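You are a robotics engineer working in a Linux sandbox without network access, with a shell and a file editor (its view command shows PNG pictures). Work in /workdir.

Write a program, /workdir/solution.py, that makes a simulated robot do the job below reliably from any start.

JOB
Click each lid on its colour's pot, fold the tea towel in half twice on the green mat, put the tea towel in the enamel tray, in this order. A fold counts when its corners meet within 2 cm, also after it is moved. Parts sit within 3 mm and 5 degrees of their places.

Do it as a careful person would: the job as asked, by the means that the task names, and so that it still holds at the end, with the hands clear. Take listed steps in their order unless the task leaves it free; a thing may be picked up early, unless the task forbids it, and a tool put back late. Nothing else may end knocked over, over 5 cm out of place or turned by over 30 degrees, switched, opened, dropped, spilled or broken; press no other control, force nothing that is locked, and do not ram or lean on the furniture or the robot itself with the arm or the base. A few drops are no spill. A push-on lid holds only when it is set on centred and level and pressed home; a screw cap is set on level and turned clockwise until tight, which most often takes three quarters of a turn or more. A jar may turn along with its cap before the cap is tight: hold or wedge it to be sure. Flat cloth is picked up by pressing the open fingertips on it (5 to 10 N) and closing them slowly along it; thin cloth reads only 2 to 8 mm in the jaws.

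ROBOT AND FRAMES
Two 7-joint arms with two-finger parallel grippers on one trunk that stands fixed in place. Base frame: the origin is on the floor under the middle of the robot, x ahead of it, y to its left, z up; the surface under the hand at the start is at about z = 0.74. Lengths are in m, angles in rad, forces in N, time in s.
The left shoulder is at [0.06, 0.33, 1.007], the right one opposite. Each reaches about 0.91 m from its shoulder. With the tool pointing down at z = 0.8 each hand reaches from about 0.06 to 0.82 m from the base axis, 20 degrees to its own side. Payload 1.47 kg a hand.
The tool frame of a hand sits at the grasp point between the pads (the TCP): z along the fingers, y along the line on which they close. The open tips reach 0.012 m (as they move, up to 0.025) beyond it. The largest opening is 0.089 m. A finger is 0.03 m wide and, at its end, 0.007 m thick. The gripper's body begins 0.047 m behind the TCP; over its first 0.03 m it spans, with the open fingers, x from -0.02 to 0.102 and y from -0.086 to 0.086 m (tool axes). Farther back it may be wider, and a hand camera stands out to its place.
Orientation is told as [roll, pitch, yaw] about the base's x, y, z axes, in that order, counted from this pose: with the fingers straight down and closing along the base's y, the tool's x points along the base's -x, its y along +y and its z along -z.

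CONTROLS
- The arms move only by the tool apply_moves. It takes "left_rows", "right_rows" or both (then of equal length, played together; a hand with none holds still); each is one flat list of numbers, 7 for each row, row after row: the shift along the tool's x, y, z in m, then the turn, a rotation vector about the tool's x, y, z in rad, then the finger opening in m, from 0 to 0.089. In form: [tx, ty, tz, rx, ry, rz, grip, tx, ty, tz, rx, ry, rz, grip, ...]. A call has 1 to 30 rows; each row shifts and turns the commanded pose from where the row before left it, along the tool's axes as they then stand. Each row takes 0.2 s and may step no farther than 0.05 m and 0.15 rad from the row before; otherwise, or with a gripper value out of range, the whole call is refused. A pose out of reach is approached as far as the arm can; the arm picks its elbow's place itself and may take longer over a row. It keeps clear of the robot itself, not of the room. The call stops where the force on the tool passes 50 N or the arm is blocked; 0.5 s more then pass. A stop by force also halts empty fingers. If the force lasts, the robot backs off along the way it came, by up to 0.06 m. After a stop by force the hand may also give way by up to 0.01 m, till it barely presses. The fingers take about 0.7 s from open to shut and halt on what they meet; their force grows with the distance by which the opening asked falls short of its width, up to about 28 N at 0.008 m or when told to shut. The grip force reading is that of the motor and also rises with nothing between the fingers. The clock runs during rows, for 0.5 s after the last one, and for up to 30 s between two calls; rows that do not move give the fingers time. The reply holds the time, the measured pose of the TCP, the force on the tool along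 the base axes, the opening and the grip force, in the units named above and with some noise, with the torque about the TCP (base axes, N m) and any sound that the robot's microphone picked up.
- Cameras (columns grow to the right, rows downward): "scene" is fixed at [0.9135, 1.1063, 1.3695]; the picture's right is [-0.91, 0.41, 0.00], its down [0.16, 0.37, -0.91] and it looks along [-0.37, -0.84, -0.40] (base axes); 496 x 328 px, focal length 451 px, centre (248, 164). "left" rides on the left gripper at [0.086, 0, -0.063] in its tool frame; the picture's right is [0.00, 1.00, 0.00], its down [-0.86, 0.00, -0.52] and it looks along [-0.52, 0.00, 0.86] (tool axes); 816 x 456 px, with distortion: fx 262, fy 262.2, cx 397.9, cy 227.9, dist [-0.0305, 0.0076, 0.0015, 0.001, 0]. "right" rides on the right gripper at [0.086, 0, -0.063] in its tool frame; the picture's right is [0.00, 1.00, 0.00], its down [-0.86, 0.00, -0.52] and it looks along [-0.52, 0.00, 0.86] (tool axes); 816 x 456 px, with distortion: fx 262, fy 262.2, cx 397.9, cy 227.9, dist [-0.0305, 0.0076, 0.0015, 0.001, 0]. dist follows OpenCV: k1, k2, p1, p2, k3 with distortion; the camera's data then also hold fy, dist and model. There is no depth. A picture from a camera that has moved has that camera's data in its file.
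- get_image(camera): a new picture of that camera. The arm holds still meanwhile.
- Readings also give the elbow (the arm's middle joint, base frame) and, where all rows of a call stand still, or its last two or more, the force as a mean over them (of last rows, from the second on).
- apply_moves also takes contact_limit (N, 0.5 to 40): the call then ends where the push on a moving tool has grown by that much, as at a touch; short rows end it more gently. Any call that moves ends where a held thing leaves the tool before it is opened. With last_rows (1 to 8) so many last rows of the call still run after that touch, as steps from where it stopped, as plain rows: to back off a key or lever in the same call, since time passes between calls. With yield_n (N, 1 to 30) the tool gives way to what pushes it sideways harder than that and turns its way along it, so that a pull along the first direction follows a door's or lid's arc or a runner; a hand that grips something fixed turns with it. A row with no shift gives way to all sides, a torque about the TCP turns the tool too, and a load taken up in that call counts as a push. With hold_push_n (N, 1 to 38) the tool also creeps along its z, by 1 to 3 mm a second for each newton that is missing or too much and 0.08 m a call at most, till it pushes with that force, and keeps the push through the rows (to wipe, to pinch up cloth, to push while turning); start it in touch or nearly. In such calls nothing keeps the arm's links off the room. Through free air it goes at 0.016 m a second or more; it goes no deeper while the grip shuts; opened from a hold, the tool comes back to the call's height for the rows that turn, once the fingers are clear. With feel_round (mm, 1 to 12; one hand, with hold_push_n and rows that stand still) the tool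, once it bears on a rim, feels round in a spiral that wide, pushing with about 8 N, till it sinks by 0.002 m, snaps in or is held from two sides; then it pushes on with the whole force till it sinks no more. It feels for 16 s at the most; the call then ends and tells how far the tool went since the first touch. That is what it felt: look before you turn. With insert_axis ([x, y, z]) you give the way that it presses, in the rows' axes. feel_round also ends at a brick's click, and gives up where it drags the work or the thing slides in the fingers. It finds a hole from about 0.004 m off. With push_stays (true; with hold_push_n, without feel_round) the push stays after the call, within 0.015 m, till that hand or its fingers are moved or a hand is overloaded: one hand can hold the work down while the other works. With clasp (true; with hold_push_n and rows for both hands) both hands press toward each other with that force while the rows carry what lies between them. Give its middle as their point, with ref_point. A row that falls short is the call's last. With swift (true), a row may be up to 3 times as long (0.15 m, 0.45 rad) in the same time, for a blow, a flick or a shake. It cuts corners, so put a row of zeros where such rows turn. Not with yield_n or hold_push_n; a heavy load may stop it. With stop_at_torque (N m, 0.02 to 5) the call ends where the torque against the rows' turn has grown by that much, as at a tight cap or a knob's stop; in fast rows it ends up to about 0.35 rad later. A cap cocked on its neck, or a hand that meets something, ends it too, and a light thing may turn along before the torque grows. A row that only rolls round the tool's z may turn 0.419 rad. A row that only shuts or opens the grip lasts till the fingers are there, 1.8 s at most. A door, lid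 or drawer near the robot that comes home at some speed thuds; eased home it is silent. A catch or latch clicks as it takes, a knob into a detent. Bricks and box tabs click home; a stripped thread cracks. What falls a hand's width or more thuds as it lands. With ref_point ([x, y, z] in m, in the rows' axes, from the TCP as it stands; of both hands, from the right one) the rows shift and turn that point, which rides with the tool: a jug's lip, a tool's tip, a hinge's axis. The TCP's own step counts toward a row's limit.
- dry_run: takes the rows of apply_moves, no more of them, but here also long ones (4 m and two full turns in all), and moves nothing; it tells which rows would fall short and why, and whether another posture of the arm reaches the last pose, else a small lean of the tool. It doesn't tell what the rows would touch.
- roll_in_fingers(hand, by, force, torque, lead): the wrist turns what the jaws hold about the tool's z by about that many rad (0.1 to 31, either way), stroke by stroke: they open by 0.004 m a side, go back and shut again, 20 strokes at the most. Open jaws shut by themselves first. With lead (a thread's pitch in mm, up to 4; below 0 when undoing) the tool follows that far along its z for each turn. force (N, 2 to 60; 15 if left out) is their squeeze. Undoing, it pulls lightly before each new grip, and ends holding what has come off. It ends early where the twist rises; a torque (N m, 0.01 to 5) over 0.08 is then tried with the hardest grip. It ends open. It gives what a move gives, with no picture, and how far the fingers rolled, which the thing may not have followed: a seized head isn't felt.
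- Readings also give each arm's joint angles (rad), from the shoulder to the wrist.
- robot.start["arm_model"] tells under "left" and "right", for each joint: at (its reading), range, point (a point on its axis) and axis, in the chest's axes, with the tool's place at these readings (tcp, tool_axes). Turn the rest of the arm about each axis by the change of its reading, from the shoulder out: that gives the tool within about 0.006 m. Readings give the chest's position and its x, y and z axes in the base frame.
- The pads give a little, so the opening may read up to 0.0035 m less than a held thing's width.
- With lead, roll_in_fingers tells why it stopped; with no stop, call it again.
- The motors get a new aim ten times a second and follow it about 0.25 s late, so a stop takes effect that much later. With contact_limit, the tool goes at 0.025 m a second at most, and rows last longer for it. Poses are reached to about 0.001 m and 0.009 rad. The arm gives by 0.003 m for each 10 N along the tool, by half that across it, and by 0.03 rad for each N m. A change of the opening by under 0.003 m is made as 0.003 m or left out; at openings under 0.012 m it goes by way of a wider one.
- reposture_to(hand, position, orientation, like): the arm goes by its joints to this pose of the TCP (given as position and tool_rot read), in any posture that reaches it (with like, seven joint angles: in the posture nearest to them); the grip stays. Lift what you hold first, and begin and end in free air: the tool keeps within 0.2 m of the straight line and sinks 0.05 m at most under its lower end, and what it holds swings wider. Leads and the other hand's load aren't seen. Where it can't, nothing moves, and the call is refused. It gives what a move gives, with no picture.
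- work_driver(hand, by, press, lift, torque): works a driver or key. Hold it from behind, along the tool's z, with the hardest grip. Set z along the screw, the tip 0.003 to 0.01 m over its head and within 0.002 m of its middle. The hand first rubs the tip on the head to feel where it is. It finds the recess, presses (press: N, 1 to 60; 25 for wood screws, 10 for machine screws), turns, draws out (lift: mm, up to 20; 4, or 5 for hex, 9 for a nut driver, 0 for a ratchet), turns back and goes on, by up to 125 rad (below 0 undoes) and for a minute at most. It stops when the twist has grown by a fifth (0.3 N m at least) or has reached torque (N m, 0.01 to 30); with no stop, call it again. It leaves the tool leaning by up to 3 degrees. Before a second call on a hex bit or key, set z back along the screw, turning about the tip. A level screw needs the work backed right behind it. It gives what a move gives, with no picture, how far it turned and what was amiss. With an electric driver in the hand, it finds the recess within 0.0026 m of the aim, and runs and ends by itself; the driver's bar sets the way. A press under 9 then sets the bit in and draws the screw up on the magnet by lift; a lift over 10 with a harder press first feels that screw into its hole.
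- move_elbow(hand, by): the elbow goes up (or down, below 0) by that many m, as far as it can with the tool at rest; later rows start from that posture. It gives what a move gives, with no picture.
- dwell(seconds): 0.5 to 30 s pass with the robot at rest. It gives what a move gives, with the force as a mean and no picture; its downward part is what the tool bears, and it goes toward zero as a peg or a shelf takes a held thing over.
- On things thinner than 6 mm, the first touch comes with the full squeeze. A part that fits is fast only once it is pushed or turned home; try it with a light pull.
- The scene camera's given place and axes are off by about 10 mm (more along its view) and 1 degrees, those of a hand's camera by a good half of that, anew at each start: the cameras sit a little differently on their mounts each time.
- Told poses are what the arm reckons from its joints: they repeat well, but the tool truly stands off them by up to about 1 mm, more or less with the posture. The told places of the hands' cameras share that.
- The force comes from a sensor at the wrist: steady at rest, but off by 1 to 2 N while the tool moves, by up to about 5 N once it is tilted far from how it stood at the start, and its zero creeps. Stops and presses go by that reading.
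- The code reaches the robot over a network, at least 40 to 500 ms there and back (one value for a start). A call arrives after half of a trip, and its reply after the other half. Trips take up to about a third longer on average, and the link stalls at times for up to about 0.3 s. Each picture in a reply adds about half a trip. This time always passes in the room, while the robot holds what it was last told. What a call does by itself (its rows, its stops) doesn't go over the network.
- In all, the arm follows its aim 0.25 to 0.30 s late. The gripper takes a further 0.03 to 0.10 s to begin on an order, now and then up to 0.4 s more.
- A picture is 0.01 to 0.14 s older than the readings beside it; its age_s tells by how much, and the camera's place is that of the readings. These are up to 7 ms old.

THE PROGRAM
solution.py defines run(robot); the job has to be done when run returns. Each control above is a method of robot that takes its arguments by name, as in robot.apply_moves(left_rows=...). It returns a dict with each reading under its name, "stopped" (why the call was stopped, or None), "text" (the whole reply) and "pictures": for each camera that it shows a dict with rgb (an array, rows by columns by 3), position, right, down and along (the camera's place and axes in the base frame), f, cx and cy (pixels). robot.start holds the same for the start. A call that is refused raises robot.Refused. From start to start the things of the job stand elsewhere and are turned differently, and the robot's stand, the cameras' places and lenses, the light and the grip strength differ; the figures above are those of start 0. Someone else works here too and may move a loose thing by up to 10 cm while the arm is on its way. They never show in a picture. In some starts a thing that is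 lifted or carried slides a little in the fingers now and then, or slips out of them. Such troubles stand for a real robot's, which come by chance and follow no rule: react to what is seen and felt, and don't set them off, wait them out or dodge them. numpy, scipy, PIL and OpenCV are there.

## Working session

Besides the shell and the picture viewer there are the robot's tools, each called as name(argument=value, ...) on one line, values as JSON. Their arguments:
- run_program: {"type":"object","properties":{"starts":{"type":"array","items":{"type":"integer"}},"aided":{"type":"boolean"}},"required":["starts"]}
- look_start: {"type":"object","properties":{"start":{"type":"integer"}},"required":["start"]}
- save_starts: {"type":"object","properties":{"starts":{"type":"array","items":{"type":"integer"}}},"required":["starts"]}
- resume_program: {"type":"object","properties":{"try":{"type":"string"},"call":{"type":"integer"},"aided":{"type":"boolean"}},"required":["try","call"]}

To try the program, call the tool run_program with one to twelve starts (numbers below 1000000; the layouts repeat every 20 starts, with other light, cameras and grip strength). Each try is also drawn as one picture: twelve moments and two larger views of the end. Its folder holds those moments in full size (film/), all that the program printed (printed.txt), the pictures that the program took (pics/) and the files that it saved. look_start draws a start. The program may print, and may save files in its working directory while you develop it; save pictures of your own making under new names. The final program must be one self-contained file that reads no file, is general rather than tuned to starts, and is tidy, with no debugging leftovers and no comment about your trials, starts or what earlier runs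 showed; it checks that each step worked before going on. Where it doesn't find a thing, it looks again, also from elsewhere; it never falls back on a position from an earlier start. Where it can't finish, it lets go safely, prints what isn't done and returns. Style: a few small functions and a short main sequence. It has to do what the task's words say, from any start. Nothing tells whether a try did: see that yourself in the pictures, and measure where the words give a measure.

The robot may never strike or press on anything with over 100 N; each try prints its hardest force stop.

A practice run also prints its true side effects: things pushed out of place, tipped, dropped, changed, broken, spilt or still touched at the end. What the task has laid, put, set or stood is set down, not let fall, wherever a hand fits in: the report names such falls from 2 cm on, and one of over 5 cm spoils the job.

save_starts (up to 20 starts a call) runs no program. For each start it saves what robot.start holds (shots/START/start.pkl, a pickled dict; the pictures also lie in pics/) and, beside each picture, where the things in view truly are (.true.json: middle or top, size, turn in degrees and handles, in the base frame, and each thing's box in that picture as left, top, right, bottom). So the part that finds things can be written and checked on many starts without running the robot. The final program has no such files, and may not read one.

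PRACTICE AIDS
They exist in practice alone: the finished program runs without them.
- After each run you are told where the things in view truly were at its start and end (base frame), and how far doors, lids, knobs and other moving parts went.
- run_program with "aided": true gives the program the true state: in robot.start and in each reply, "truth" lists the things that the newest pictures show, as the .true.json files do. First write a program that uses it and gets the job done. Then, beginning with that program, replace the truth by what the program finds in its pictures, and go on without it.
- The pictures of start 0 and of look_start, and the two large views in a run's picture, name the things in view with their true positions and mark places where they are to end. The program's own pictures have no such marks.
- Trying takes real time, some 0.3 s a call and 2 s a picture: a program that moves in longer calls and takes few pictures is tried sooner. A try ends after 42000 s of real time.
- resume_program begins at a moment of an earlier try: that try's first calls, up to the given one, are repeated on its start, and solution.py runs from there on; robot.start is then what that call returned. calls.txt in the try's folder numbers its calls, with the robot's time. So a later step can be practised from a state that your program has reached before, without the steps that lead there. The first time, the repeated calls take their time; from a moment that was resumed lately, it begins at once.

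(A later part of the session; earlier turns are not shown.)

View /workdir/dev/v.png

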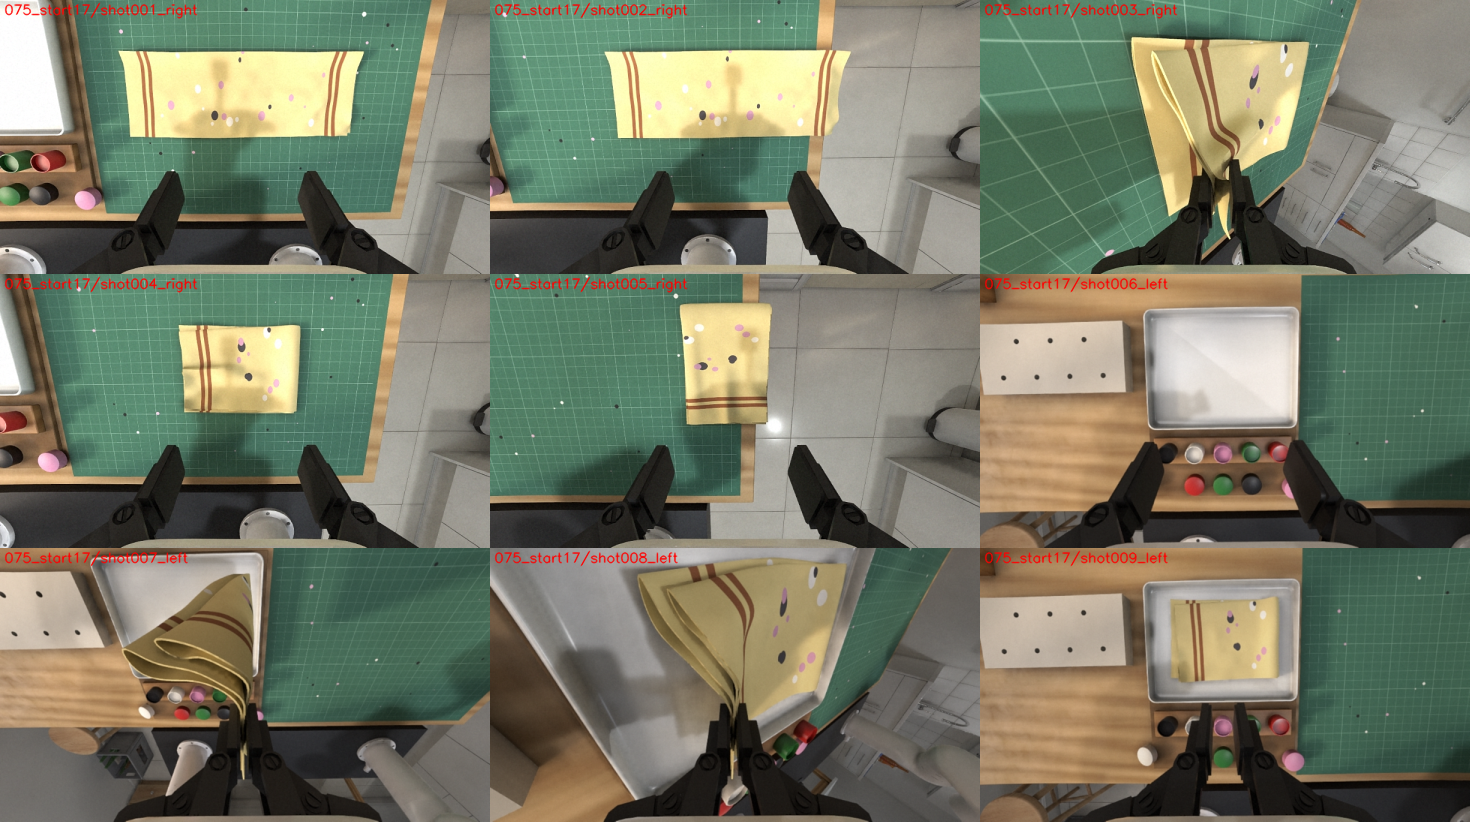

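```bash
cd /workdir; wc -l src/*.py; cat src/0_head.py src/1*.py src/2*.py
```

```text
   47 src/0_head.py
  132 src/1_arms.py
  165 src/2_sight.py
  115 src/3_round_sight.py
  148 src/4_towel_sight.py
  171 src/5_lids.py
  208 src/6_towel.py
  202 src/7_folding.py
   14 src/8_main.py
 1202 total
"""Clicks the lids on their pots, folds the tea towel twice on the mat and lays it in the tray."""
from collections import namedtuple

import cv2
import numpy as np
from numpy.linalg import norm
from scipy.optimize import least_squares, linear_sum_assignment
from scipy.spatial.transform import Rotation as Rot

PI = np.pi
TABLE = 0.74
MAT_HALF = np.array([0.25, 0.32])
SIDE = {'left': 1, 'right': -1}
HANDS = tuple(SIDE)
OPEN = 0.089
LEFTWARD = np.array([0.0, 1.0])


class Unfinished(Exception):
    """A step that could not be done."""


def unit(v):
    v = np.asarray(v, float)
    return v / np.maximum(norm(v, axis=-1, keepdims=True), 1e-9)


def heading(v):
    return np.arctan2(v[1], v[0])


def towards(angle):
    return np.array([np.cos(angle), np.sin(angle)])


def across(v):
    return np.array([-v[1], v[0]])


def frame(along):
    return np.c_[along, across(along)]


def bell(error, width):
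    return np.exp(-(error / width) ** 2)


# ---------------------------------------------------------------- arms
# A pose is [x, y, z, yaw, lean x, lean y]; the lean swings the fingertips out from straight down.

def tool_axes(yaw, lean):
    turn = Rot.from_rotvec([lean[1], -lean[0], 0]) * Rot.from_rotvec([0, 0, yaw])
    return turn.as_matrix() @ np.diag([-1.0, 1.0, -1.0])


def from_shoulder(hand, xy):
    return np.asarray(xy[:2]) - [0.06, 0.33 * SIDE[hand]]


def needed_lean(hand, xy, z, way=None):
    """The least lean, outward or else along the line 'way', with which the hand reaches this point."""
    out = from_shoulder(hand, xy)
    way = unit(out) if way is None or abs(way @ unit(out)) < 0.4 else way * np.sign(way @ out)
    for lean in np.arange(0, 1.5, 0.02):
        axis = np.r_[way * np.sin(lean), -np.cos(lean)]
        wrist = np.r_[out, z - 1.007] - 0.247 * axis
        if np.hypot(norm(np.cross(wrist, axis)) - 0.076, wrist @ axis) < 0.635:
            break
    return way * lean


def at(hand, xy, z, yaw, lean=None):
    """The pose whose fingertips stand where those of an upright tool at (xy, z) would."""
    lean = needed_lean(hand, xy, z) if lean is None else lean
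    return np.r_[np.r_[xy[:2], z] - 0.024 * (tool_axes(yaw, lean)[:, 2] + [0, 0, 1]), yaw, lean]


def touching(hand, xy, z, yaw, onward=(0, 0)):
    """Like 'at', but with both fingertips level and their lowest edges on the spot, even farther onward."""
    lean = needed_lean(hand, xy + onward, z, towards(yaw))
    edge = 0.015 * lean / max(norm(lean), 0.1)
    return at(hand, xy + edge, z + 0.015 * np.sin(norm(lean)), yaw, lean)


def fingertips(point, yaw, lean, gap=0.005):
    """The pose that has the middle between the fingertips at this point."""
    return np.r_[point - (0.024 - 0.0115 * (gap / 0.085) ** 3) * tool_axes(yaw, lean)[:, 2], yaw, lean]


def camera_over(xy, height, yaw, tip=0.35):
    """The pose that puts the hand's camera that high above a point of the table."""
    lean = -towards(yaw) * tip
    return np.r_[np.r_[xy, TABLE + height] - tool_axes(yaw, lean) @ [0.086, 0, -0.063], yaw, lean]


def parked(hand):
    return at(hand, (0.35, 0.47 * SIDE[hand]), 1.05, SIDE[hand] * PI)


def yaw_closing_along(hand, angle, xy, later_turn=0.0):
    """The yaw that closes the jaws along this angle and leaves the wrist most room."""
    easiest = heading(from_shoulder(hand, xy)) / 2 + SIDE[hand] * PI - later_turn / 2
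    return easiest + (angle - easiest) % PI - PI / 2


def row(a, b, grip):
    first, second = tool_axes(a[3], a[4:]), tool_axes(b[3], b[4:])
    return [*(first.T @ (b[:3] - a[:3])), *Rot.from_matrix(first.T @ second).as_rotvec(), grip]


class Rig:
    """The robot, its latest readings and what is known of the cameras and the table."""

    def __init__(self, robot):
        self.robot, self.last = robot, robot.start
        self.grip = {hand: OPEN for hand in HANDS}
        self.mount = {hand: np.zeros(6) for hand in HANDS}
        self.cast = {hand: np.zeros(2) for hand in HANDS}
        self.mat = None         # its middle
        self.edge = None        # the y of the table's right edge
        self.snaps = 0          # how many the microphone has picked up
        self.free_edge = -1     # the towel's edge that was laid down first: -1 near, 1 far

    def pose(self, hand):
        turn = Rot.from_euler('xyz', self.last[hand + '_tool_rot'])
        place, along = self.last[hand + '_position'], turn.apply([0, 0, -1])
        lean = unit(along[:2]) * np.arctan2(norm(along[:2]), -along[2])
        yaw = heading((Rot.from_rotvec([-lean[1], lean[0], 0]) * turn).apply([1, 0, 0]))
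        wrist = heading(from_shoulder(hand, place)) + SIDE[hand] * (PI + self.last[hand + '_joint angles'][6])
        return np.r_[place, yaw + 2 * PI * np.round((wrist - yaw) / (2 * PI)), lean]

    def nudged(self, hand, x=0.0, y=0.0, z=0.0):
        """The pose that has the fingertips so far from where they are."""
        pose = self.pose(hand)
        place = pose[:3] + 0.024 * (tool_axes(pose[3], pose[4:])[:, 2] + [0, 0, 1]) + [x, y, z]
        return at(hand, place, place[2], pose[3])

    def gap(self, hand):
        return self.last[hand + '_finger_gap']

    def holds(self, *hands):
        return all(self.grip[hand] < 0.01 and 0.0004 < self.gap(hand) < 0.018 for hand in hands)

    def play(self, rows, **options):
        """Plays rows for one or both hands; tells whether all of them ran."""
        for k in range(0, max(map(len, rows.values())), 30):
            flat = {hand + '_rows': np.ravel(rows[hand][k:k + 30]).tolist() for hand in rows}
            self.last = self.robot.apply_moves(**flat, **options)
            self.snaps += 'snap' in self.last['text'].partition('heard:')[2]
            if self.last['stopped'] or 'out of reach' in self.last['text']:
                return False
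        return True

    def go(self, ways, grip=None, step=0.048, swift=False, **options):
        """Moves hands through poses ({hand: [pose, ...]}), in step with each other."""
        stride, turn = (0.12, 0.38) if swift else (step, 0.138)
        if grip is not None:
            self.grip.update(dict.fromkeys(ways, grip))
        paths = {hand: [self.pose(hand)] for hand in ways}
        for aims in zip(*ways.values()):
            legs = [aim - paths[hand][-1] for hand, aim in zip(ways, aims)]
            count = int(max(max(norm(leg[:3]) / stride, norm(leg[3:]) / turn) for leg in legs)) + 1
            for hand, aim in zip(ways, aims):
                paths[hand] += list(np.linspace(paths[hand][-1], aim, count + 1)[1:])
        rows = {hand: [row(a, b, self.grip[hand]) for a, b in zip(path, path[1:])] for hand, path in paths.items()}
        done = self.play(rows, **options, **({'swift': True} if swift else {}))
        if 'left the tool' in (self.last['stopped'] or '') and swift:     # open fingers came off what they pressed
            passed = np.argmin(sum(norm(np.array(paths[hand]) - self.pose(hand), axis=1) for hand in ways))
            return self.go({hand: path[passed + 1:] or path[-1:] for hand, path in paths.items()}, swift=True)
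        return done

    def fingers(self, hands, gaps):
        self.grip.update(dict.fromkeys(hands, gaps[-1]))
        return self.play({hand: [[0] * 6 + [gap] for gap in gaps] for hand in hands})

    def view(self, hand):
        return View(self.robot.get_image(camera=hand)['pictures'][hand], self.mount[hand], self.cast[hand])


# ---------------------------------------------------------------- cameras

MAT_TINT = np.array([-0.44, -0.17])     # log(red / green), log(blue / green) under white light
CELL = 0.002                            # the grain of plans drawn from pictures
Box = namedtuple('Box', 'middle along length width')


class View:
    """A hand camera's picture and geometry; mount (shift, turn) and cast are the camera's errors."""

    def __init__(self, picture, mount, cast):
        self.rgb = picture['rgb']
        self.lens = np.array([[picture['f'], 0, picture['cx']], [0, picture['fy'], picture['cy']], [0, 0, 1.0]])
        self.dist = np.array(picture['dist'], float)
        self.told_axes = Rot.from_matrix(np.array([picture[k] for k in ('right', 'down', 'along')]).T).as_matrix()
        self.told_place = np.array(picture['position'], float)
        self.correct(mount)
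        smooth = cv2.GaussianBlur(self.rgb.astype(np.float32), (0, 0), 0.8)
        self.light = smooth[..., 1]
        self.tint = np.log((smooth[..., ::2] + 4) / (smooth[..., 1:2] + 4)) - cast
        red, blue = np.moveaxis(self.tint + cast, -1, 0)
        self.mat = biggest(closed((red < -0.2) & (blue < 0.15) & (blue - red > 0.12) & (self.light > 25), 1))
        self.mat_tints = (self.tint + cast)[self.mat]

    def correct(self, mount):
        self.place = self.told_place + self.told_axes @ mount[:3]
        self.axes = self.told_axes @ Rot.from_rotvec(mount[3:]).as_matrix()

    def pixel(self, points):
        local = (np.asarray(points, float) - self.place) @ self.axes
        x, y = np.moveaxis(np.clip(local[..., :2] / np.maximum(local[..., 2:], 1e-6), -2.2, 2.2), -1, 0)
        k1, k2, p1, p2, k3 = self.dist
        r2 = x * x + y * y
        radial = 1 + r2 * (k1 + r2 * (k2 + r2 * k3))
        u = x * radial + 2 * p1 * x * y + p2 * (r2 + 2 * x * x)
        v = y * radial + p1 * (r2 + 2 * y * y) + 2 * p2 * x * y
        return np.stack([u, v], -1) * np.diag(self.lens)[:2] + self.lens[:2, 2]

    def rays(self, pixels):
        flat = cv2.undistortPoints(np.asarray(pixels, float).reshape(-1, 1, 2), self.lens, self.dist)[:, 0]
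        return np.c_[flat, np.ones(len(flat))]

    def ground(self, rays, z):
        way = rays @ self.axes.T
        return self.place[:2] + way[:, :2] * (z - self.place[2]) / np.minimum(way[:, 2:], -1e-3)

    def read(self, image, xy, z):
        """The values of an image (of this picture's shape) at points of a level plane."""
        pixels = self.pixel(np.concatenate([xy, np.full_like(xy[..., :1], z)], -1))
        return sample(image, pixels)


def sample(image, pixels):
    spots = np.asarray(pixels, np.float32).reshape(len(pixels), -1, 2)
    values = cv2.remap(image.astype(np.float32), spots, None, cv2.INTER_LINEAR)
    return values.reshape(pixels.shape[:-1] + image.shape[2:])


def grid(low, high, cell):
    return np.stack(np.meshgrid(*[np.arange(a, b, cell) for a, b in zip(low, high)], indexing='ij'), -1)


def morphed(mask, how, radius):
    ball = cv2.getStructuringElement(cv2.MORPH_ELLIPSE, (2 * radius + 1,) * 2)
    return cv2.morphologyEx(mask.astype(np.uint8), how, ball) > 0


def closed(mask, radius):
    return morphed(mask, cv2.MORPH_CLOSE, radius)


def opened(mask, radius):
    return morphed(mask, cv2.MORPH_OPEN, radius)


def biggest(mask):
    count, labels, stats, _ = cv2.connectedComponentsWithStats(mask.astype(np.uint8), connectivity=4)
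    return labels == 1 + np.argmax(stats[1:, 4]) if count > 1 else mask


def filled(mask):
    patches = cv2.findContours(mask.astype(np.uint8), cv2.RETR_EXTERNAL, cv2.CHAIN_APPROX_NONE)[0]
    return cv2.drawContours(mask.astype(np.uint8), patches, -1, 1, cv2.FILLED) > 0


def border(mask):
    """The (column, row) points round a mask's one patch."""
    found = cv2.findContours(mask.astype(np.uint8), cv2.RETR_EXTERNAL, cv2.CHAIN_APPROX_NONE)[0]
    return max(found, key=len)[:, 0].astype(float) if found else np.zeros((0, 2))


def area(outline):
    return cv2.contourArea(outline.astype(np.float32))


def long_axis(outline):
    """The direction (leftward) of the longer side of the least rectangle round an outline."""
    _, (a, b), turn = cv2.minAreaRect(outline.astype(np.float32))
    along = towards(np.radians(turn) + (PI / 2 if b > a else 0))
    return along * np.sign(along[1] or 1)


def softened(misfit):
    """Residuals for a least-squares fit that outliers hardly pull."""
    return np.sign(misfit) * np.sqrt(np.log1p(misfit ** 2))


def fit_box(outline, size=None):
    """The rectangle, of this size or of any, that an outline follows best; 'along' is its long axis, leftward."""
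    def misfit(x):
        local = (outline - x[:2]) @ frame(towards(x[2]))
        return softened((abs(local) - np.divide(size or x[3:], 2)).max(1) / 0.002)

    middle, sides, _ = cv2.minAreaRect(outline.astype(np.float32))
    x = least_squares(misfit, np.r_[middle, heading(long_axis(outline)), max(sides), min(sides)], x_scale=0.003).x
    return Box(x[:2], towards(x[2]), *(size or x[3:]))


def mat_edge(view):
    """Rays to the points where the mat meets wood."""
    points = border(view.mat)
    if len(points) < 50:
        return np.zeros((0, 3))
    normal = unit(np.roll(points, -4, 0) - np.roll(points, 4, 0))[:, ::-1] * [-1, 1]
    steps = np.arange(-4, 5.01, 0.5)
    colours = sample(view.rgb, points[:, None] + steps[:, None] * normal[:, None])
    redness = colours[..., 0] - colours[..., 1]
    inner, outer = redness[:, :3].mean(1), redness[:, -3:].mean(1)
    share = np.clip((redness - inner[:, None]) / np.maximum(outer - inner, 1)[:, None], 0, 1)
    edge = points + (steps[-1] + 0.25 - 0.5 * share.sum(1))[:, None] * normal
    red, green, blue = (colours[:, -3:].mean(1) + 4).T
    half = np.array(view.mat.shape[::-1]) / 2
    good = (red > 1.12 * green) & (green > 1.15 * blue) & (outer - inner > 25) & (abs(points - half) < half - 7).all(1)
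    return view.rays(edge[good][::2]) if good.any() else np.zeros((0, 3))


def calibrate(rig, views):
    """Fits the mat's place and the cameras' errors to the mat as seen in [(hand, view), ...]."""
    edges = [mat_edge(view) for _, view in views]
    cells = grid((0, -1), (1.3, 0.7), 0.004)
    green = biggest(opened(np.max([view.read(view.mat, cells, TABLE) > 0.5 for _, view in views], 0), 3))
    if green.sum() < 5000:
        raise Unfinished('the green mat is not in sight')
    middle, _, turn = cv2.minAreaRect(cells[green].astype(np.float32))
    x = np.r_[np.zeros(12), middle, (np.radians(turn) + PI / 4) % (PI / 2) - PI / 4, 0, 0]
    spread = np.tile([0.005] * 3 + [0.01] * 3, 2)

    def cost(x, scale):
        misfit = []
        for (hand, view), rays in zip(views, edges):
            k = HANDS.index(hand)
            view.correct(x[6 * k:6 * k + 6])
            points = view.ground(rays, TABLE)
            off = (abs((points - x[12:14]) @ frame(towards(x[14]))) - MAT_HALF).max(1)
            distance = np.hypot(norm(points - view.place[:2], axis=1), view.place[2] - TABLE)
            misfit.append(off * 0.4 / distance - x[15 + k])
        return np.r_[0.5 * softened(np.concatenate(misfit) / scale), x[:12] / spread, x[15:] / 0.0003]

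    for scale in (0.01, 0.003, 0.001, 0.0005):
        x = least_squares(cost, x, x_scale=0.003, max_nfev=15, args=(scale,)).x
    rig.mount, rig.mat = {'left': x[:6], 'right': x[6:12]}, x[12:14]
    for hand in HANDS:
        rig.cast[hand] = np.median(np.concatenate([view.mat_tints for own, view in views if own == hand]), 0) - MAT_TINT
```

```bash
cd /workdir; cat src/7_folding.py src/8_main.py; cat dev/y_var.py dev/y1.py; cat dev/mk.sh
```

```text
# ---------------------------------------------------------------- folding the towel and laying it in the tray

OVERHANG = 0.024    # how far the towel is slid over the table's edge, to be taken by its faces
SLANT = 0.75        # the lean with which one finger gets under it there
HOLD = 0.058        # how far from the corners the left hand holds the ends of the folded towel


def look_for_edge(rig):
    for x in (-0.12, 0):
        rig.go({'right': [camera_over(rig.mat + [x, -MAT_HALF[1] - 0.03], 0.25, -PI)]}, swift=True)
        rig.edge = find_edge(rig.view('right'), rig.mat)
        if rig.edge is not None:
            return
    raise Unfinished("the table's edge is not in sight")


def look_for_tray(rig):
    """The tray, and the view that shows it."""
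    for shift in ((0, 0.49), (0.06, 0.56), (-0.05, 0.42)):
        view = look_down(rig, rig.mat + shift, 0.34, PI)
        tray = find_tray(view)
        if tray:
            return tray, view
    raise Unfinished('the tray is not in sight')


def fold_first(rig, outline):
    """Lifts the spread towel by the ends of its long middle line and lays it down doubled; gives its box."""
    sheet = as_sheet(outline)
    middle = free_edge(rig, sheet) + rig.free_edge * across(sheet.along) * SHORT / 2
    turn = PI / 2 - heading(sheet.along)
    spots = {}
    for hand, end in zip(HANDS, (middle[-3:], middle[:3])):
        outward = SIDE[hand] * sheet.along
        xy = exit_point(outline, end.mean(0), outward) - 0.022 * outward
        spots[hand] = xy, yaw_closing_along(hand, heading(across(outward)), xy, turn)
    if not pinch(rig, spots) or not lay_out(rig, SHORT / 2 - 0.01, 0.005, 1):
        raise Unfinished('the towel left the fingers in the first fold')
    strip = folded(look_at_mat(rig, np.add(work_spot(rig), [SHORT / 4, 0]))[0], LONG, 0.012)
    if not strip:
        raise Unfinished('the edges of the first fold do not meet')
    return strip


def slide(rig, start, end, turn):
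    """Presses the right fingertips on the cloth, and moves and turns it with them."""
    first, last = touching('right', start, TABLE + 0.022, -PI / 2 - turn), touching('right', end, TABLE + 0.022, -PI / 2)
    come_down(rig, {'right': first}, 0.085)
    path = np.linspace(first, last, int(max(norm(end - start) / 0.012, abs(turn) / 0.1, 3)) + 2)
    rig.play({'right': [[0.0002 * (-1) ** k, 0, 0, 0, 0, 0, 0.085] for k in range(6)]}, hold_push_n=5)
    rig.play({'right': [row(a, b, 0.085) for a, b in zip(path, path[1:])]}, hold_push_n=5)


def slide_to_edge(rig, box, x, along, lever):
    """Slides the folded towel, pressing it that far along from its middle, until it overhangs the
    table's edge at x, turned this way; gives its box there."""
    def depth(of):
        return abs(along @ LEFTWARD) * of.length + abs(across(along) @ LEFTWARD) * of.width

    aim = np.array([x, rig.edge - OVERHANG + depth(box) / 2])
    for _ in range(4):
        turn = heading(along @ frame(box.along))
        if abs(box.middle[1] - aim[1]) < 0.005 and abs(turn) < 0.045:
            return box
        slide(rig, box.middle + lever * box.along, aim + lever * along, turn)
        outline, _ = look_at_mat(rig, aim)
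        seen = fit_box(outline) if len(outline) else None
        if not seen or abs(seen.length - box.length) + abs(seen.width - box.width) > 0.035:
            break
        drooping = depth(box) - depth(seen)
        box = box._replace(middle=seen.middle - drooping / 2 * LEFTWARD, along=seen.along * np.sign(seen.along @ along))
    raise Unfinished("the towel could not be slid to the table's edge")


def shut_along(rig, hand, pose_for, opening):
    """Shuts the jaws slowly while the hand follows pose_for(gap); tells whether they got the cloth."""
    gaps = [*np.linspace(opening, 0.013, 8)[1:], 0, 0]
    poses = [rig.pose(hand), *(pose_for(max(gap, 0.005)) for gap in gaps)]
    rig.grip[hand] = 0
    rig.play({hand: [row(a, b, gap) for a, b, gap in zip(poses, poses[1:], gaps)]})
    return rig.holds(hand)


def take_overhang(rig, x):
    """Brings one finger up under the cloth that overhangs the table's edge and shuts the jaws on it."""
    def lower_tip(y, z, gap=0.075):
        point = np.array([x, rig.edge + y, TABLE + z]) + gap / 2 * np.array([0, np.cos(SLANT), np.sin(SLANT)])
        return fingertips(point, -PI, SLANT * LEFTWARD, gap)

    for low in (-0.028, -0.036):
        rig.go({'right': [lower_tip(-0.05, 0.07)]}, grip=0.075, swift=True)
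        rig.go({'right': [lower_tip(-0.04, low), lower_tip(-0.006, low)]}, step=0.03)
        rig.go({'right': [lower_tip(-0.005, 0.003)]}, step=0.012)
        if shut_along(rig, 'right', lambda gap: lower_tip(-0.004, 0.005, gap), 0.075):
            return
        rig.go({'right': [lower_tip(-0.05, 0.04, 0.015)]}, grip=0.015)
    raise Unfinished("the towel could not be taken at the table's edge")


def turn_over_end(rig, strip, start):
    """Carries the end that is held at this point over like a page, and lays it on the other end."""
    travel = strip.along * (2 * (strip.middle - start) @ strip.along - 0.01)
    twist = 2 * heading(strip.along) - PI

    def pose(share, height, lean):
        turn = twist * min(share, 1)
        return fingertips(np.r_[start + share * travel, TABLE + height], turn - PI, lean * towards(PI / 2 + turn))

    arc = (0.04, 0.051, 0.7), (0.25, 0.13, 0.3), (0.5, 0.15, -0.1), (0.75, 0.11, -0.5), (0.93, 0.06, -0.7)
    if not (rig.go({'right': [pose(*stop) for stop in arc]}, step=0.028)
            and rig.go({'right': [pose(1, 0.015, -0.7)]}, step=0.015) and rig.holds('right')):
        raise Unfinished('the towel left the fingers in the second fold')
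    rig.fingers(['right'], [0.014])
    rig.go({'right': [pose(1.08, 0.02, -0.7), pose(1.15, 0.06, -0.7)]}, step=0.012)


def fold_second(rig, strip):
    """Folds the doubled towel end on end; gives its box, with 'along' toward the ends."""
    strip = slide_to_edge(rig, strip, max(rig.mat[0] - 0.14, 0.42), LEFTWARD, -0.13)
    start = np.array([strip.middle[0] - strip.along[0] * strip.length / 2 - 0.015, rig.edge - 0.004])
    take_overhang(rig, start[0])
    turn_over_end(rig, strip, start)
    outline, view = look_at_mat(rig, end_of(strip) - LONG / 4 * strip.along)
    packet = folded(outline, LONG / 2, 0.018)
    if not packet or abs((top_layer_end(view, packet, TABLE + 0.01) - end_of(strip)) @ strip.along) > 0.015:
        raise Unfinished('the ends of the second fold do not meet')
    return packet


def hand_over(rig, x):
    """Lifts the folded towel by the corners held at the table's edge, and passes it to the left hand."""
    corners = np.array([max(0.45, rig.mat[0] - 0.15), min(-0.02, rig.mat[1] + 0.2), TABLE + 0.31])
    tilt = 0.85
    ends, side = np.array([0, np.sin(tilt), -np.cos(tilt)]), np.array([0, -np.cos(tilt), -np.sin(tilt)])

    def right(depth):
        return fingertips(corners + 0.025 * side + depth * ends, -1.5 * PI, tilt * LEFTWARD)

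    def left(depth, gap=0.06):
        return fingertips(corners + HOLD * ends + depth * side, 1.5 * PI, (tilt - PI / 2) * LEFTWARD, gap)

    lift = [fingertips(np.array([x + dx, rig.edge + y, TABLE + z]), -turn * PI, SLANT * LEFTWARD)
            for dx, y, z, turn in ((0, 0.01, 0.05, 1), (0.04, 0.07, 0.2, 1.2), (0.06, 0.14, 0.28, 1.5))]
    if rig.go({'right': [*lift, right(0.024)]}, step=0.042) and rig.holds('right'):
        rig.go({'left': [left(-0.1)]}, grip=0.06, swift=True)
        for depth in (0.024, 0.04):
            rig.go({'left': [left(-0.025), left(depth)]}, grip=0.06, step=0.025)
            if shut_along(rig, 'left', lambda gap: left(depth, gap), 0.06):
                rig.fingers(['right'], [0.02])
                rig.go({'right': [right(-0.036)]}, step=0.02)
                rig.go({'right': [parked('right')]}, swift=True)
                return
    raise Unfinished('the towel could not be passed to the left hand')


def lower_into(rig, tray):
    """Lets the towel that hangs in the left hand touch the tray's floor, and lays it down from there."""
    outward = needed_lean('left', tray.middle + 0.11 * tray.along, TRAY_FLOOR + 0.28)

    def pose(along, height, lean):
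        xy = tray.middle + frame(tray.along) @ [along, SHORT / 4 - HOLD] - 0.06 * outward
        return fingertips(np.r_[xy, TRAY_FLOOR + height], heading(tray.along) + PI / 2, lean * tray.along + outward)

    rig.go({'left': [pose(0.11, 0.26, 0)]})
    tray = find_tray(rig.view('left')) or tray
    down = (0.11, 0.26, 0), (0.11, 0.205, 0.1), (0.06, 0.155, 0.3), (-0.055, 0.05, 0.6)
    if not (rig.holds('left') and rig.go({'left': [pose(*stop) for stop in down]}, step=0.028)):
        raise Unfinished('the towel left the fingers on its way to the tray')
    rig.go({'left': [pose(-0.08, 0.017, 0.6)]}, step=0.005, contact_limit=6)
    rig.fingers(['left'], [0.016])
    rig.go({'left': [pose(-0.108, 0.026, 0.55), pose(-0.12, 0.06, 0.3)]}, step=0.012)


def lay_in_tray(rig, packet):
    """Takes the folded towel by its corners, lays it in the tray and makes sure that it lies there folded."""
    packet = slide_to_edge(rig, packet, max(rig.mat[0] - 0.09, 0.47), np.array([-1.0, 0]), 0)
    tray, _ = look_for_tray(rig)
    x = (end_of(packet) + across(packet.along) * packet.width / 2)[0] + 0.025
    take_overhang(rig, x)
    hand_over(rig, x)
    lower_into(rig, tray)
    tray, view = look_for_tray(rig)
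    outline = towel_outline(view, tray.middle, np.array([0.2, 0.24]), TRAY_FLOOR + 0.006, rig.mat)
    packet = folded(outline, LONG / 2, 0.025)
    if not packet or (abs((outline - tray.middle) @ frame(tray.along)) > np.divide(TRAY_SIZE, 2)).any():
        raise Unfinished('the towel does not lie folded within the tray')


def fold_and_stow(rig):
    """Folds the towel twice and lays it in the tray; after a mishap it starts again from spreading it."""
    look_for_edge(rig)
    for attempt in range(5):
        outline = spread(rig, tangled=attempt > 0)
        try:
            lay_in_tray(rig, fold_second(rig, fold_first(rig, outline)))
            return
        except Unfinished as mishap:
            last_mishap = mishap
        put_down(rig)
    raise last_mishap


# ---------------------------------------------------------------- the job

def run(robot):
    rig = Rig(robot)
    to_do = ['click the lids on their pots', 'fold the tea towel twice and put it in the tray']
    try:
        survey(rig)
        for step in (click_lids, fold_and_stow):
            step(rig)
            del to_do[0]
    except (Unfinished, robot.Refused) as trouble:
        put_down(rig)
        rig.go({hand: [rig.nudged(hand, z=max(0, 0.9 - rig.pose(hand)[2]))] for hand in HANDS})
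        print(f'Not done: {"; ".join(to_do)} ({trouble}).')
V = dict(th=0.04, back=0.022, way=1, h=0.04)
def turn_over_end(rig, strip, start):
    travel = strip.along * (2 * (strip.middle - start) @ strip.along - V['back'])
    twist = 2 * heading(strip.along) - PI
    def pose(share, height, lean):
        turn = twist * min(share, 1)
        return fingertips(np.r_[start + share * travel, TABLE + height], turn - PI, lean * towards(PI / 2 + turn))
    h = V['th']
    arc = (0.04, 0.051, 0.7), (0.25, 0.13, 0.3), (0.5, 0.15, -0.1), (0.75, 0.11, -0.5), (0.93, 0.06 + (h - 0.015) / 3, -0.7)
    if not (rig.go({'right': [pose(*stop) for stop in arc]}, step=0.028)
            and rig.go({'right': [pose(1, h, -0.7)]}, step=0.015) and rig.holds('right')):
        raise Unfinished('the towel left the fingers in the second fold')
    rig.view('right')
    rig.fingers(['right'], [0.014])
    rig.go({'right': [pose(1.08, h + 0.005, -0.7), pose(1.15, h + 0.045, -0.7)]}, step=0.012)
def lower_into(rig, tray):
    way, h = V['way'], V['h']
    outward = needed_lean('left', tray.middle + 0.11 * tray.along, TRAY_FLOOR + 0.28)
    def pose(along, height, lean):
        xy = tray.middle + frame(tray.along) @ [way * along, SHORT / 4 - HOLD] - 0.06 * outward
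        return fingertips(np.r_[xy, TRAY_FLOOR + height], heading(tray.along) + PI / 2, -way * lean * tray.along + outward)
    rig.go({'left': [pose(-0.11, 0.26, 0)]})
    tray = find_tray(rig.view('left')) or tray
    down = (-0.11, 0.26, 0), (-0.11, 0.205, 0.1), (-0.06, 0.155, 0.3), (0.05, 0.055, 0.6)
    if not (rig.holds('left') and rig.go({'left': [pose(*stop) for stop in down]}, step=0.028)):
        raise Unfinished('the towel left the fingers on its way to the tray')
    s = 0.08 - 0.65 * (h - 0.017)
    rig.go({'left': [pose(s, h, 0.6)]}, step=0.005, contact_limit=6); rig.view('left')
    rig.fingers(['left'], [0.016])
    rig.go({'left': [pose(s + 0.028, h + 0.009, 0.55), pose(s + 0.04, h + 0.043, 0.3)]}, step=0.012)
def run(robot):
    rig = boot(robot, '017_start17'); rig.edge = -0.5707
    strip = folded(look_at_mat(rig, np.add(work_spot(rig), [SHORT / 4, 0]))[0], LONG, 0.012)
    lay_in_tray(rig, fold_second(rig, strip))
    log('DONE')
#!/bin/bash
# usage: mk.sh main.py "traced names"
cd /workdir; { cat src/[0-7]_*.py; cat $1; echo "TRACE = '$2'.split()"; cat dev/wrap.py; } > solution.py; python3 -m pyflakes solution.py 2>/dev/null; python3 -c "import ast;ast.parse(open('/workdir/solution.py').read())"
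```

```bash
cd /workdir; cat src/3_round_sight.py src/4_towel_sight.py
```

```text
# ---------------------------------------------------------------- seeing the lids, the pots and the tray

TINTS = {'wood': (0.21, -0.31), 'mat': MAT_TINT, 'plain': (0, 0),
         'pink': (0.35, 0.2), 'green': (-0.5, -0.47), 'red': (0.8, -0.03)}
COLOURS = 'red', 'green', 'pink', 'white', 'black'
Round = namedtuple('Round', 'radius height z')      # z: the usual height of its middle
LID, POT = Round(0.021, 0.016, 0.757), Round(0.0175, 0.026, 0.776)
PITCH = 0.056                                       # from pot to pot in the rack
TRAY_SIZE, TRAY_FLOOR, TRAY_RIM = (0.3, 0.235), 0.753, 0.774
RING = towards(np.arange(96) * PI / 48).T


def yellow_mask(view):
    red, blue = np.moveaxis(view.tint, -1, 0)
    return opened((blue < -0.22) & (red > -0.12) & (red < -0.41 * blue) & (view.light > 20), 1)


def colour_masks(view):
    """For each of TINTS and COLOURS, the pixels that show it."""
    nearest = np.argmin([norm(view.tint - tint, axis=-1) for tint in TINTS.values()], 0)
    nearest[(view.light < 35) & (norm(view.tint, axis=-1) < 0.3)] = list(TINTS).index('plain')
    masks = {name: nearest == k for k, name in enumerate(TINTS)}
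    return dict(masks, white=masks['plain'] & (view.light > 85), black=masks['plain'] & (view.light < 135))


def rims(pose, shape):
    """Points round both rims of a cylinder; its pose is [x, y, z, turn about x, turn about y]."""
    points = np.c_[np.r_[RING, RING] * shape.radius, np.repeat([0.5, -0.5], len(RING)) * shape.height]
    return Rot.from_rotvec([*pose[3:], 0]).apply(points) + pose[:3]


def outline_reach(view, own, behind, points, span):
    """Directions in the picture, and how far along each the thing near these points reaches."""
    ways, pixels = RING[::2], view.pixel(points)
    edge = pixels[np.argmax(pixels @ ways.T, 0)]
    steps = np.arange(-span - 2.5, span + 2.6, 0.5)
    lines = edge[:, None] + steps[:, None] * ways[:, None]
    colours = sample(view.rgb, lines)
    change = norm(colours[:, 6:-4] - colours[:, 4:-6], axis=2)
    rating = change * sample(own, lines)[:, :-10] * sample(behind, lines)[:, 10:]
    best = rating.argmax(1)[:, None]
    weight = np.maximum(change - np.take_along_axis(change, best, 1) / 2, 0) * (abs(np.arange(change.shape[1]) - best) <= 3)
    reach = (edge * ways).sum(1) + weight @ steps[5:-5] / np.maximum(weight.sum(1), 1e-6)
    return ways[rating.max(1) > 5], reach[rating.max(1) > 5]


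def fit_round(view, colour, shape, guess, spread):
    """The pose of a lid or pot near a guess, and the share of its outline that bears it out."""
    masks = colour_masks(view)
    own, behind = masks[colour], ~masks[colour] & ~masks['black']
    scaled = np.zeros(5)
    for span, scale in ((0.01, 2), (0.005, 1), (0.002, 0.5)):
        span = np.ceil(span * view.lens[0, 0] / norm(view.place - guess[:3]))
        ways, reach = outline_reach(view, own, behind, rims(guess + scaled * spread, shape), span)

        def misfit(x):
            return (view.pixel(rims(guess + x * spread, shape)) @ ways.T).max(0) - reach

        scaled = least_squares(lambda x: np.r_[softened(misfit(x) / scale), x], scaled, max_nfev=20).x
    return guess + scaled * spread, np.sum(abs(misfit(scaled)) < 1) / 48


def spot_scores(plans, shape):
    """For each colour and cell, how well a round thing of this shape explains the plans of all views."""
    radius = norm(grid((-0.036, -0.036), (0.037, 0.037), CELL), axis=-1)
    inside, around = radius < shape.radius - 0.003, abs(radius - shape.radius - 0.01) < 0.004
    kernel = inside / inside.sum() - 1.3 * around / around.sum()
    return {colour: np.min([cv2.filter2D(plan[colour], -1, kernel) for plan in plans], 0) for colour in COLOURS}


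def find_set(views, middle):
    """Where the pots and the loose lids are around this point, each as {colour: xy}."""
    cells = grid(middle - [0.2, 0.36], middle + [0.25, 0.36], CELL)
    masks = [colour_masks(view) for view in views]
    pots, lids = [spot_scores([{colour: view.read(mask[colour], cells, shape.z) for colour in COLOURS}
                               for view, mask in zip(views, masks)], shape) for shape in (POT, LID)]
    any_pot = np.max(list(pots.values()), 0).clip(0)

    def rack(angle):
        slots = np.round(np.outer(np.arange(-2, 3), towards(angle)) * PITCH / CELL).astype(int)
        total = sum(np.roll(any_pot, -slot, (0, 1)) for slot in slots)
        return total.max(), (slots + np.unravel_index(total.argmax(), total.shape)) % total.shape

    score, slots = max(map(rack, np.arange(0, PI, 0.015)), key=lambda found: found[0])
    if score < 2:
        return {}, {}
    slots = tuple(slots.T)
    order = linear_sum_assignment([-pots[colour][slots] for colour in COLOURS])[1]
    loose = norm(cells[:, :, None] - cells[slots], axis=-1).min(-1) > 0.03
    lids = {colour: (score * loose).ravel() for colour, score in lids.items()}
    return (dict(zip(COLOURS, cells[slots][order])),
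            {colour: cells.reshape(-1, 2)[score.argmax()] for colour, score in lids.items() if score.max() > 0.35})


def find_tray(view):
    """The box of the tray's rim, or None; the towel may lie in it or hang before it."""
    cells = grid(view.place[:2] - 0.35, view.place[:2] + 0.35, CELL)
    bright = view.read(colour_masks(view)['white'] | yellow_mask(view), cells, TRAY_RIM) > 0.5
    solid = opened(filled(closed(bright, 2)), 10)
    for patch in cv2.findContours(solid.astype(np.uint8), cv2.RETR_EXTERNAL, cv2.CHAIN_APPROX_NONE)[0]:
        outline = cells[patch[:, 0, 1], patch[:, 0, 0]]
        if abs(area(outline) / np.prod(TRAY_SIZE) - 1) < 0.2:
            tray = fit_box(outline)
            if norm(np.subtract(tray[2:], TRAY_SIZE)) < 0.02:
                return tray
    return None


def find_edge(view, mat):
    """The y at which the table's top ends on the right of the mat, or None."""
    cells = grid((view.place[0] - 0.04, mat[1] - MAT_HALF[1] - 0.1), (view.place[0] + 0.12, mat[1] - MAT_HALF[1] - 0.008), 0.0005)
    wooden = view.read(colour_masks(view)['wood'], cells, TABLE).mean(0)[::-1] > 0.5
    return cells[0, -1 - wooden.argmin(), 1] if wooden[0] and not wooden.all() else None


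# ---------------------------------------------------------------- seeing the towel

LONG, SHORT = 0.433, 0.313      # the towel's edges
STRIPES = 0.038                 # how far its pairs of stripes run from the short edges
Tip = namedtuple('Tip', 'index place inward sharp clean long_edge')


def towel_outline(view, middle, half, z, mat):
    """The towel's outline within a box, anticlockwise and evenly spaced; empty if it isn't there."""
    cells = grid(middle - half, middle + half, CELL)
    yellow = view.read(yellow_mask(view), cells, z) > 0.5
    not_mat = view.read((view.tint[..., 0] > -0.15) & (view.light > 12), cells, z) > 0.5
    on_mat = (abs(cells - mat) < MAT_HALF - 0.008).all(-1) & (cells[..., 1] < mat[1] + 0.28)
    body = biggest(closed(yellow, 6))
    nearby = morphed(body, cv2.MORPH_DILATE, 20)
    mask = biggest(opened(closed(not_mat & np.where(on_mat, nearby, body) | body & yellow, 1), 1))
    if mask.sum() * CELL ** 2 < 0.005:
        return np.zeros((0, 2))
    points = cells[0, 0] + border(mask)[:, ::-1] * CELL
    points = (points + np.roll(points, 1, 0) + np.roll(points, -1, 0)) / 3
    run = np.cumsum(norm(points - np.roll(points, 1, 0), axis=1))
    points = np.stack([np.interp(np.arange(0, run[-1], CELL), run, p, period=run[-1]) for p in points.T], 1)
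    return points if cv2.contourArea(points.astype(np.float32), True) > 0 else points[::-1]


def fit_line(points):
    """Middle, direction (first to last) and scatter of points along a line."""
    middle = points.mean(0)
    _, sizes, axes = np.linalg.svd(points - middle, full_matrices=False)
    return middle, axes[0] * np.sign(axes[0] @ (points[-1] - points[0])), sizes[1] / np.sqrt(len(points))


def striped(view, corner, short_edge, long_edge):
    """0 to 1: how clearly the stripes run beside this edge of a corner."""
    spots = grid((0.006, -0.03), (0.04, 0.031), CELL) + [0, STRIPES]
    redness = np.median(view.read(view.tint[..., 0], corner + spots @ [short_edge, long_edge], TABLE + 0.004), 0)
    return np.clip((redness[10:21].mean() - max(redness[:7].mean(), redness[-6:].mean())) / 0.08, 0, 1)


def tips(outline, view):
    """The points that jut out; 'clean' rates each as a true corner that lies flat."""
    def opening(span):
        ahead, behind = unit(np.roll(outline, -span, 0) - outline), unit(np.roll(outline, span, 0) - outline)
        return (heading(behind.T) - heading(ahead.T)) % (2 * PI), unit(ahead + behind)

    if not len(outline):
        return []
    jut, inward = 0.7 * opening(10)[0] + 0.3 * opening(25)[0], opening(15)[1]
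    found = []
    for i in np.flatnonzero((jut < 2.55) & (jut == np.min([np.roll(jut, k) for k in range(-14, 15)], 0))):
        (p, a, scatter_a), (q, b, scatter_b) = [
            fit_line(np.take(outline, i + way * np.arange(4, 22), 0, mode='wrap')) for way in (1, -1)]
        square, long_edge, corner = bell(a @ b, 0.35), a, outline[i]
        if square > 0.1:
            corner = p + a * np.linalg.solve(np.c_[a, -b], q - p)[0]
            square *= bell(max(scatter_a, scatter_b), 0.0025) * bell(norm(corner - outline[i]), 0.015)
            marks = striped(view, corner, a, b), striped(view, corner, b, a)
            square, long_edge = square * abs(marks[0] - marks[1]), b if marks[0] > marks[1] else a
        found.append(Tip(i, outline[i], inward[i], np.clip(2.55 - jut[i], 0, 1), square, long_edge))
    return found


def lies_beyond(outline, pair):
    """Whether the towel lies on the far side of the line between two tips."""
    return (outline.mean(0) - pair['left'].place) @ across(pair['right'].place - pair['left'].place) > 0


def best_pair(outline, found):
    """The tips for the two hands: the ends of a long edge if possible, else far-flung ones."""
    def rating(pair):
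        left, right = pair['left'], pair['right']
        span, way = norm(right.place - left.place), unit(right.place - left.place)
        overreach = sum(max(norm(from_shoulder(hand, pinch_point(pair[hand]))) - 0.71, 0) for hand in HANDS)
        if span < 0.33 or overreach > 0.04 or way[1] > -0.3:
            return 0
        between = np.roll(outline, -left.index, 0)[:(right.index - left.index) % len(outline)]
        straight = bell(np.percentile(abs((between - left.place) @ across(way)), 80), 0.02)
        pointing = left.clean * bell(norm(left.long_edge - way), 0.3) + right.clean * bell(norm(right.long_edge + way), 0.3)
        edge = (3 if lies_beyond(outline, pair) else 1.5) * pointing + 2 * straight
        return edge * bell(span - 0.42, 0.09) + 0.2 * (left.sharp + right.sharp) + 8 * (min(span, 0.5) - 0.38) - 20 * overreach

    pair = max(({'left': left, 'right': right} for left in found for right in found), key=rating, default=None)
    return pair if pair and rating(pair) > 0.3 else None


def pinch_point(tip, inset=0.024):
    return tip.place + inset * tip.inward


Sheet = namedtuple('Sheet', 'middle along length widths near far')


def as_sheet(outline):
    """The outline taken as a rectangle: 'along' is its long axis (leftward), and 'widths' and 'near'
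    give its width and its near edge's points at even steps from the right end to the left."""
    along = long_axis(outline)
    away = -across(along)
    s, t = outline @ along, outline @ away
    ends = np.percentile(s, [4, 96])
    stations = np.linspace(ends[0] + 0.025, ends[1] - 0.025, 21)
    near, far = np.array([[f(t[abs(s - k) < 0.003]) for k in stations] for f in (np.min, np.max)])
    middle = ends.mean() * along + np.median(near + far) / 2 * away
    edges = [np.outer(stations, along) + np.outer(edge, away) for edge in (near, far)]
    return Sheet(middle, along, ends[1] - ends[0], far - near, *edges)


def exit_point(outline, start, way):
    """Where the line from start along way leaves the outline."""
    close = abs((outline - start) @ across(way)) < 0.012
    reach = (outline[close] - start) @ way
    return start + way * np.median(reach[reach > reach.max() - 0.01])


def sheet_corners(outline):
    """The corners of a spread towel as {(hand, edge): (tip, inward, shortfall)}; edge is -1 near, 1 far.
    The shortfall is how far the tip stays inside the rectangle that the towel's edges mark."""
    box, found = fit_box(outline, (LONG, SHORT)), {}
    for hand in HANDS:
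        for edge in (-1, 1):
            sideways, forward = SIDE[hand] * box.along, -edge * across(box.along)
            outward = unit(sideways + forward)
            beyond = (outline - box.middle - sideways * LONG / 2 - forward * SHORT / 2) @ outward
            found[hand, edge] = outline[beyond > beyond.max() - 0.002].mean(0), -outward, -beyond.max()
    return found


def end_of(box):
    return box.middle + box.along * box.length / 2


def top_layer_end(view, box, z):
    """Where a folded towel's top layer ends, toward its box's 'along', as told by the stripes."""
    spots = end_of(box) + grid((0, -0.065), (0.1, 0.065), 0.001) @ frame(-box.along).T
    redness = np.median(view.read(view.tint[..., 0], spots, z), 1)
    stripes = 0.009 + 0.001 * np.convolve(redness, np.ones(19), 'valid').argmax()
    return end_of(box) + (STRIPES - stripes) * box.along


def folded(outline, length, give):
    """The box of a towel that is folded to half its width and to this length, within so much; else None."""
    if not len(outline):
        return None
    box = fit_box(outline)
    if abs(box.length - length) > 0.018 or abs(box.width - SHORT / 2) > 0.02:
        return None
    return box if abs(as_sheet(outline).widths - SHORT / 2).max() < give else None
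```

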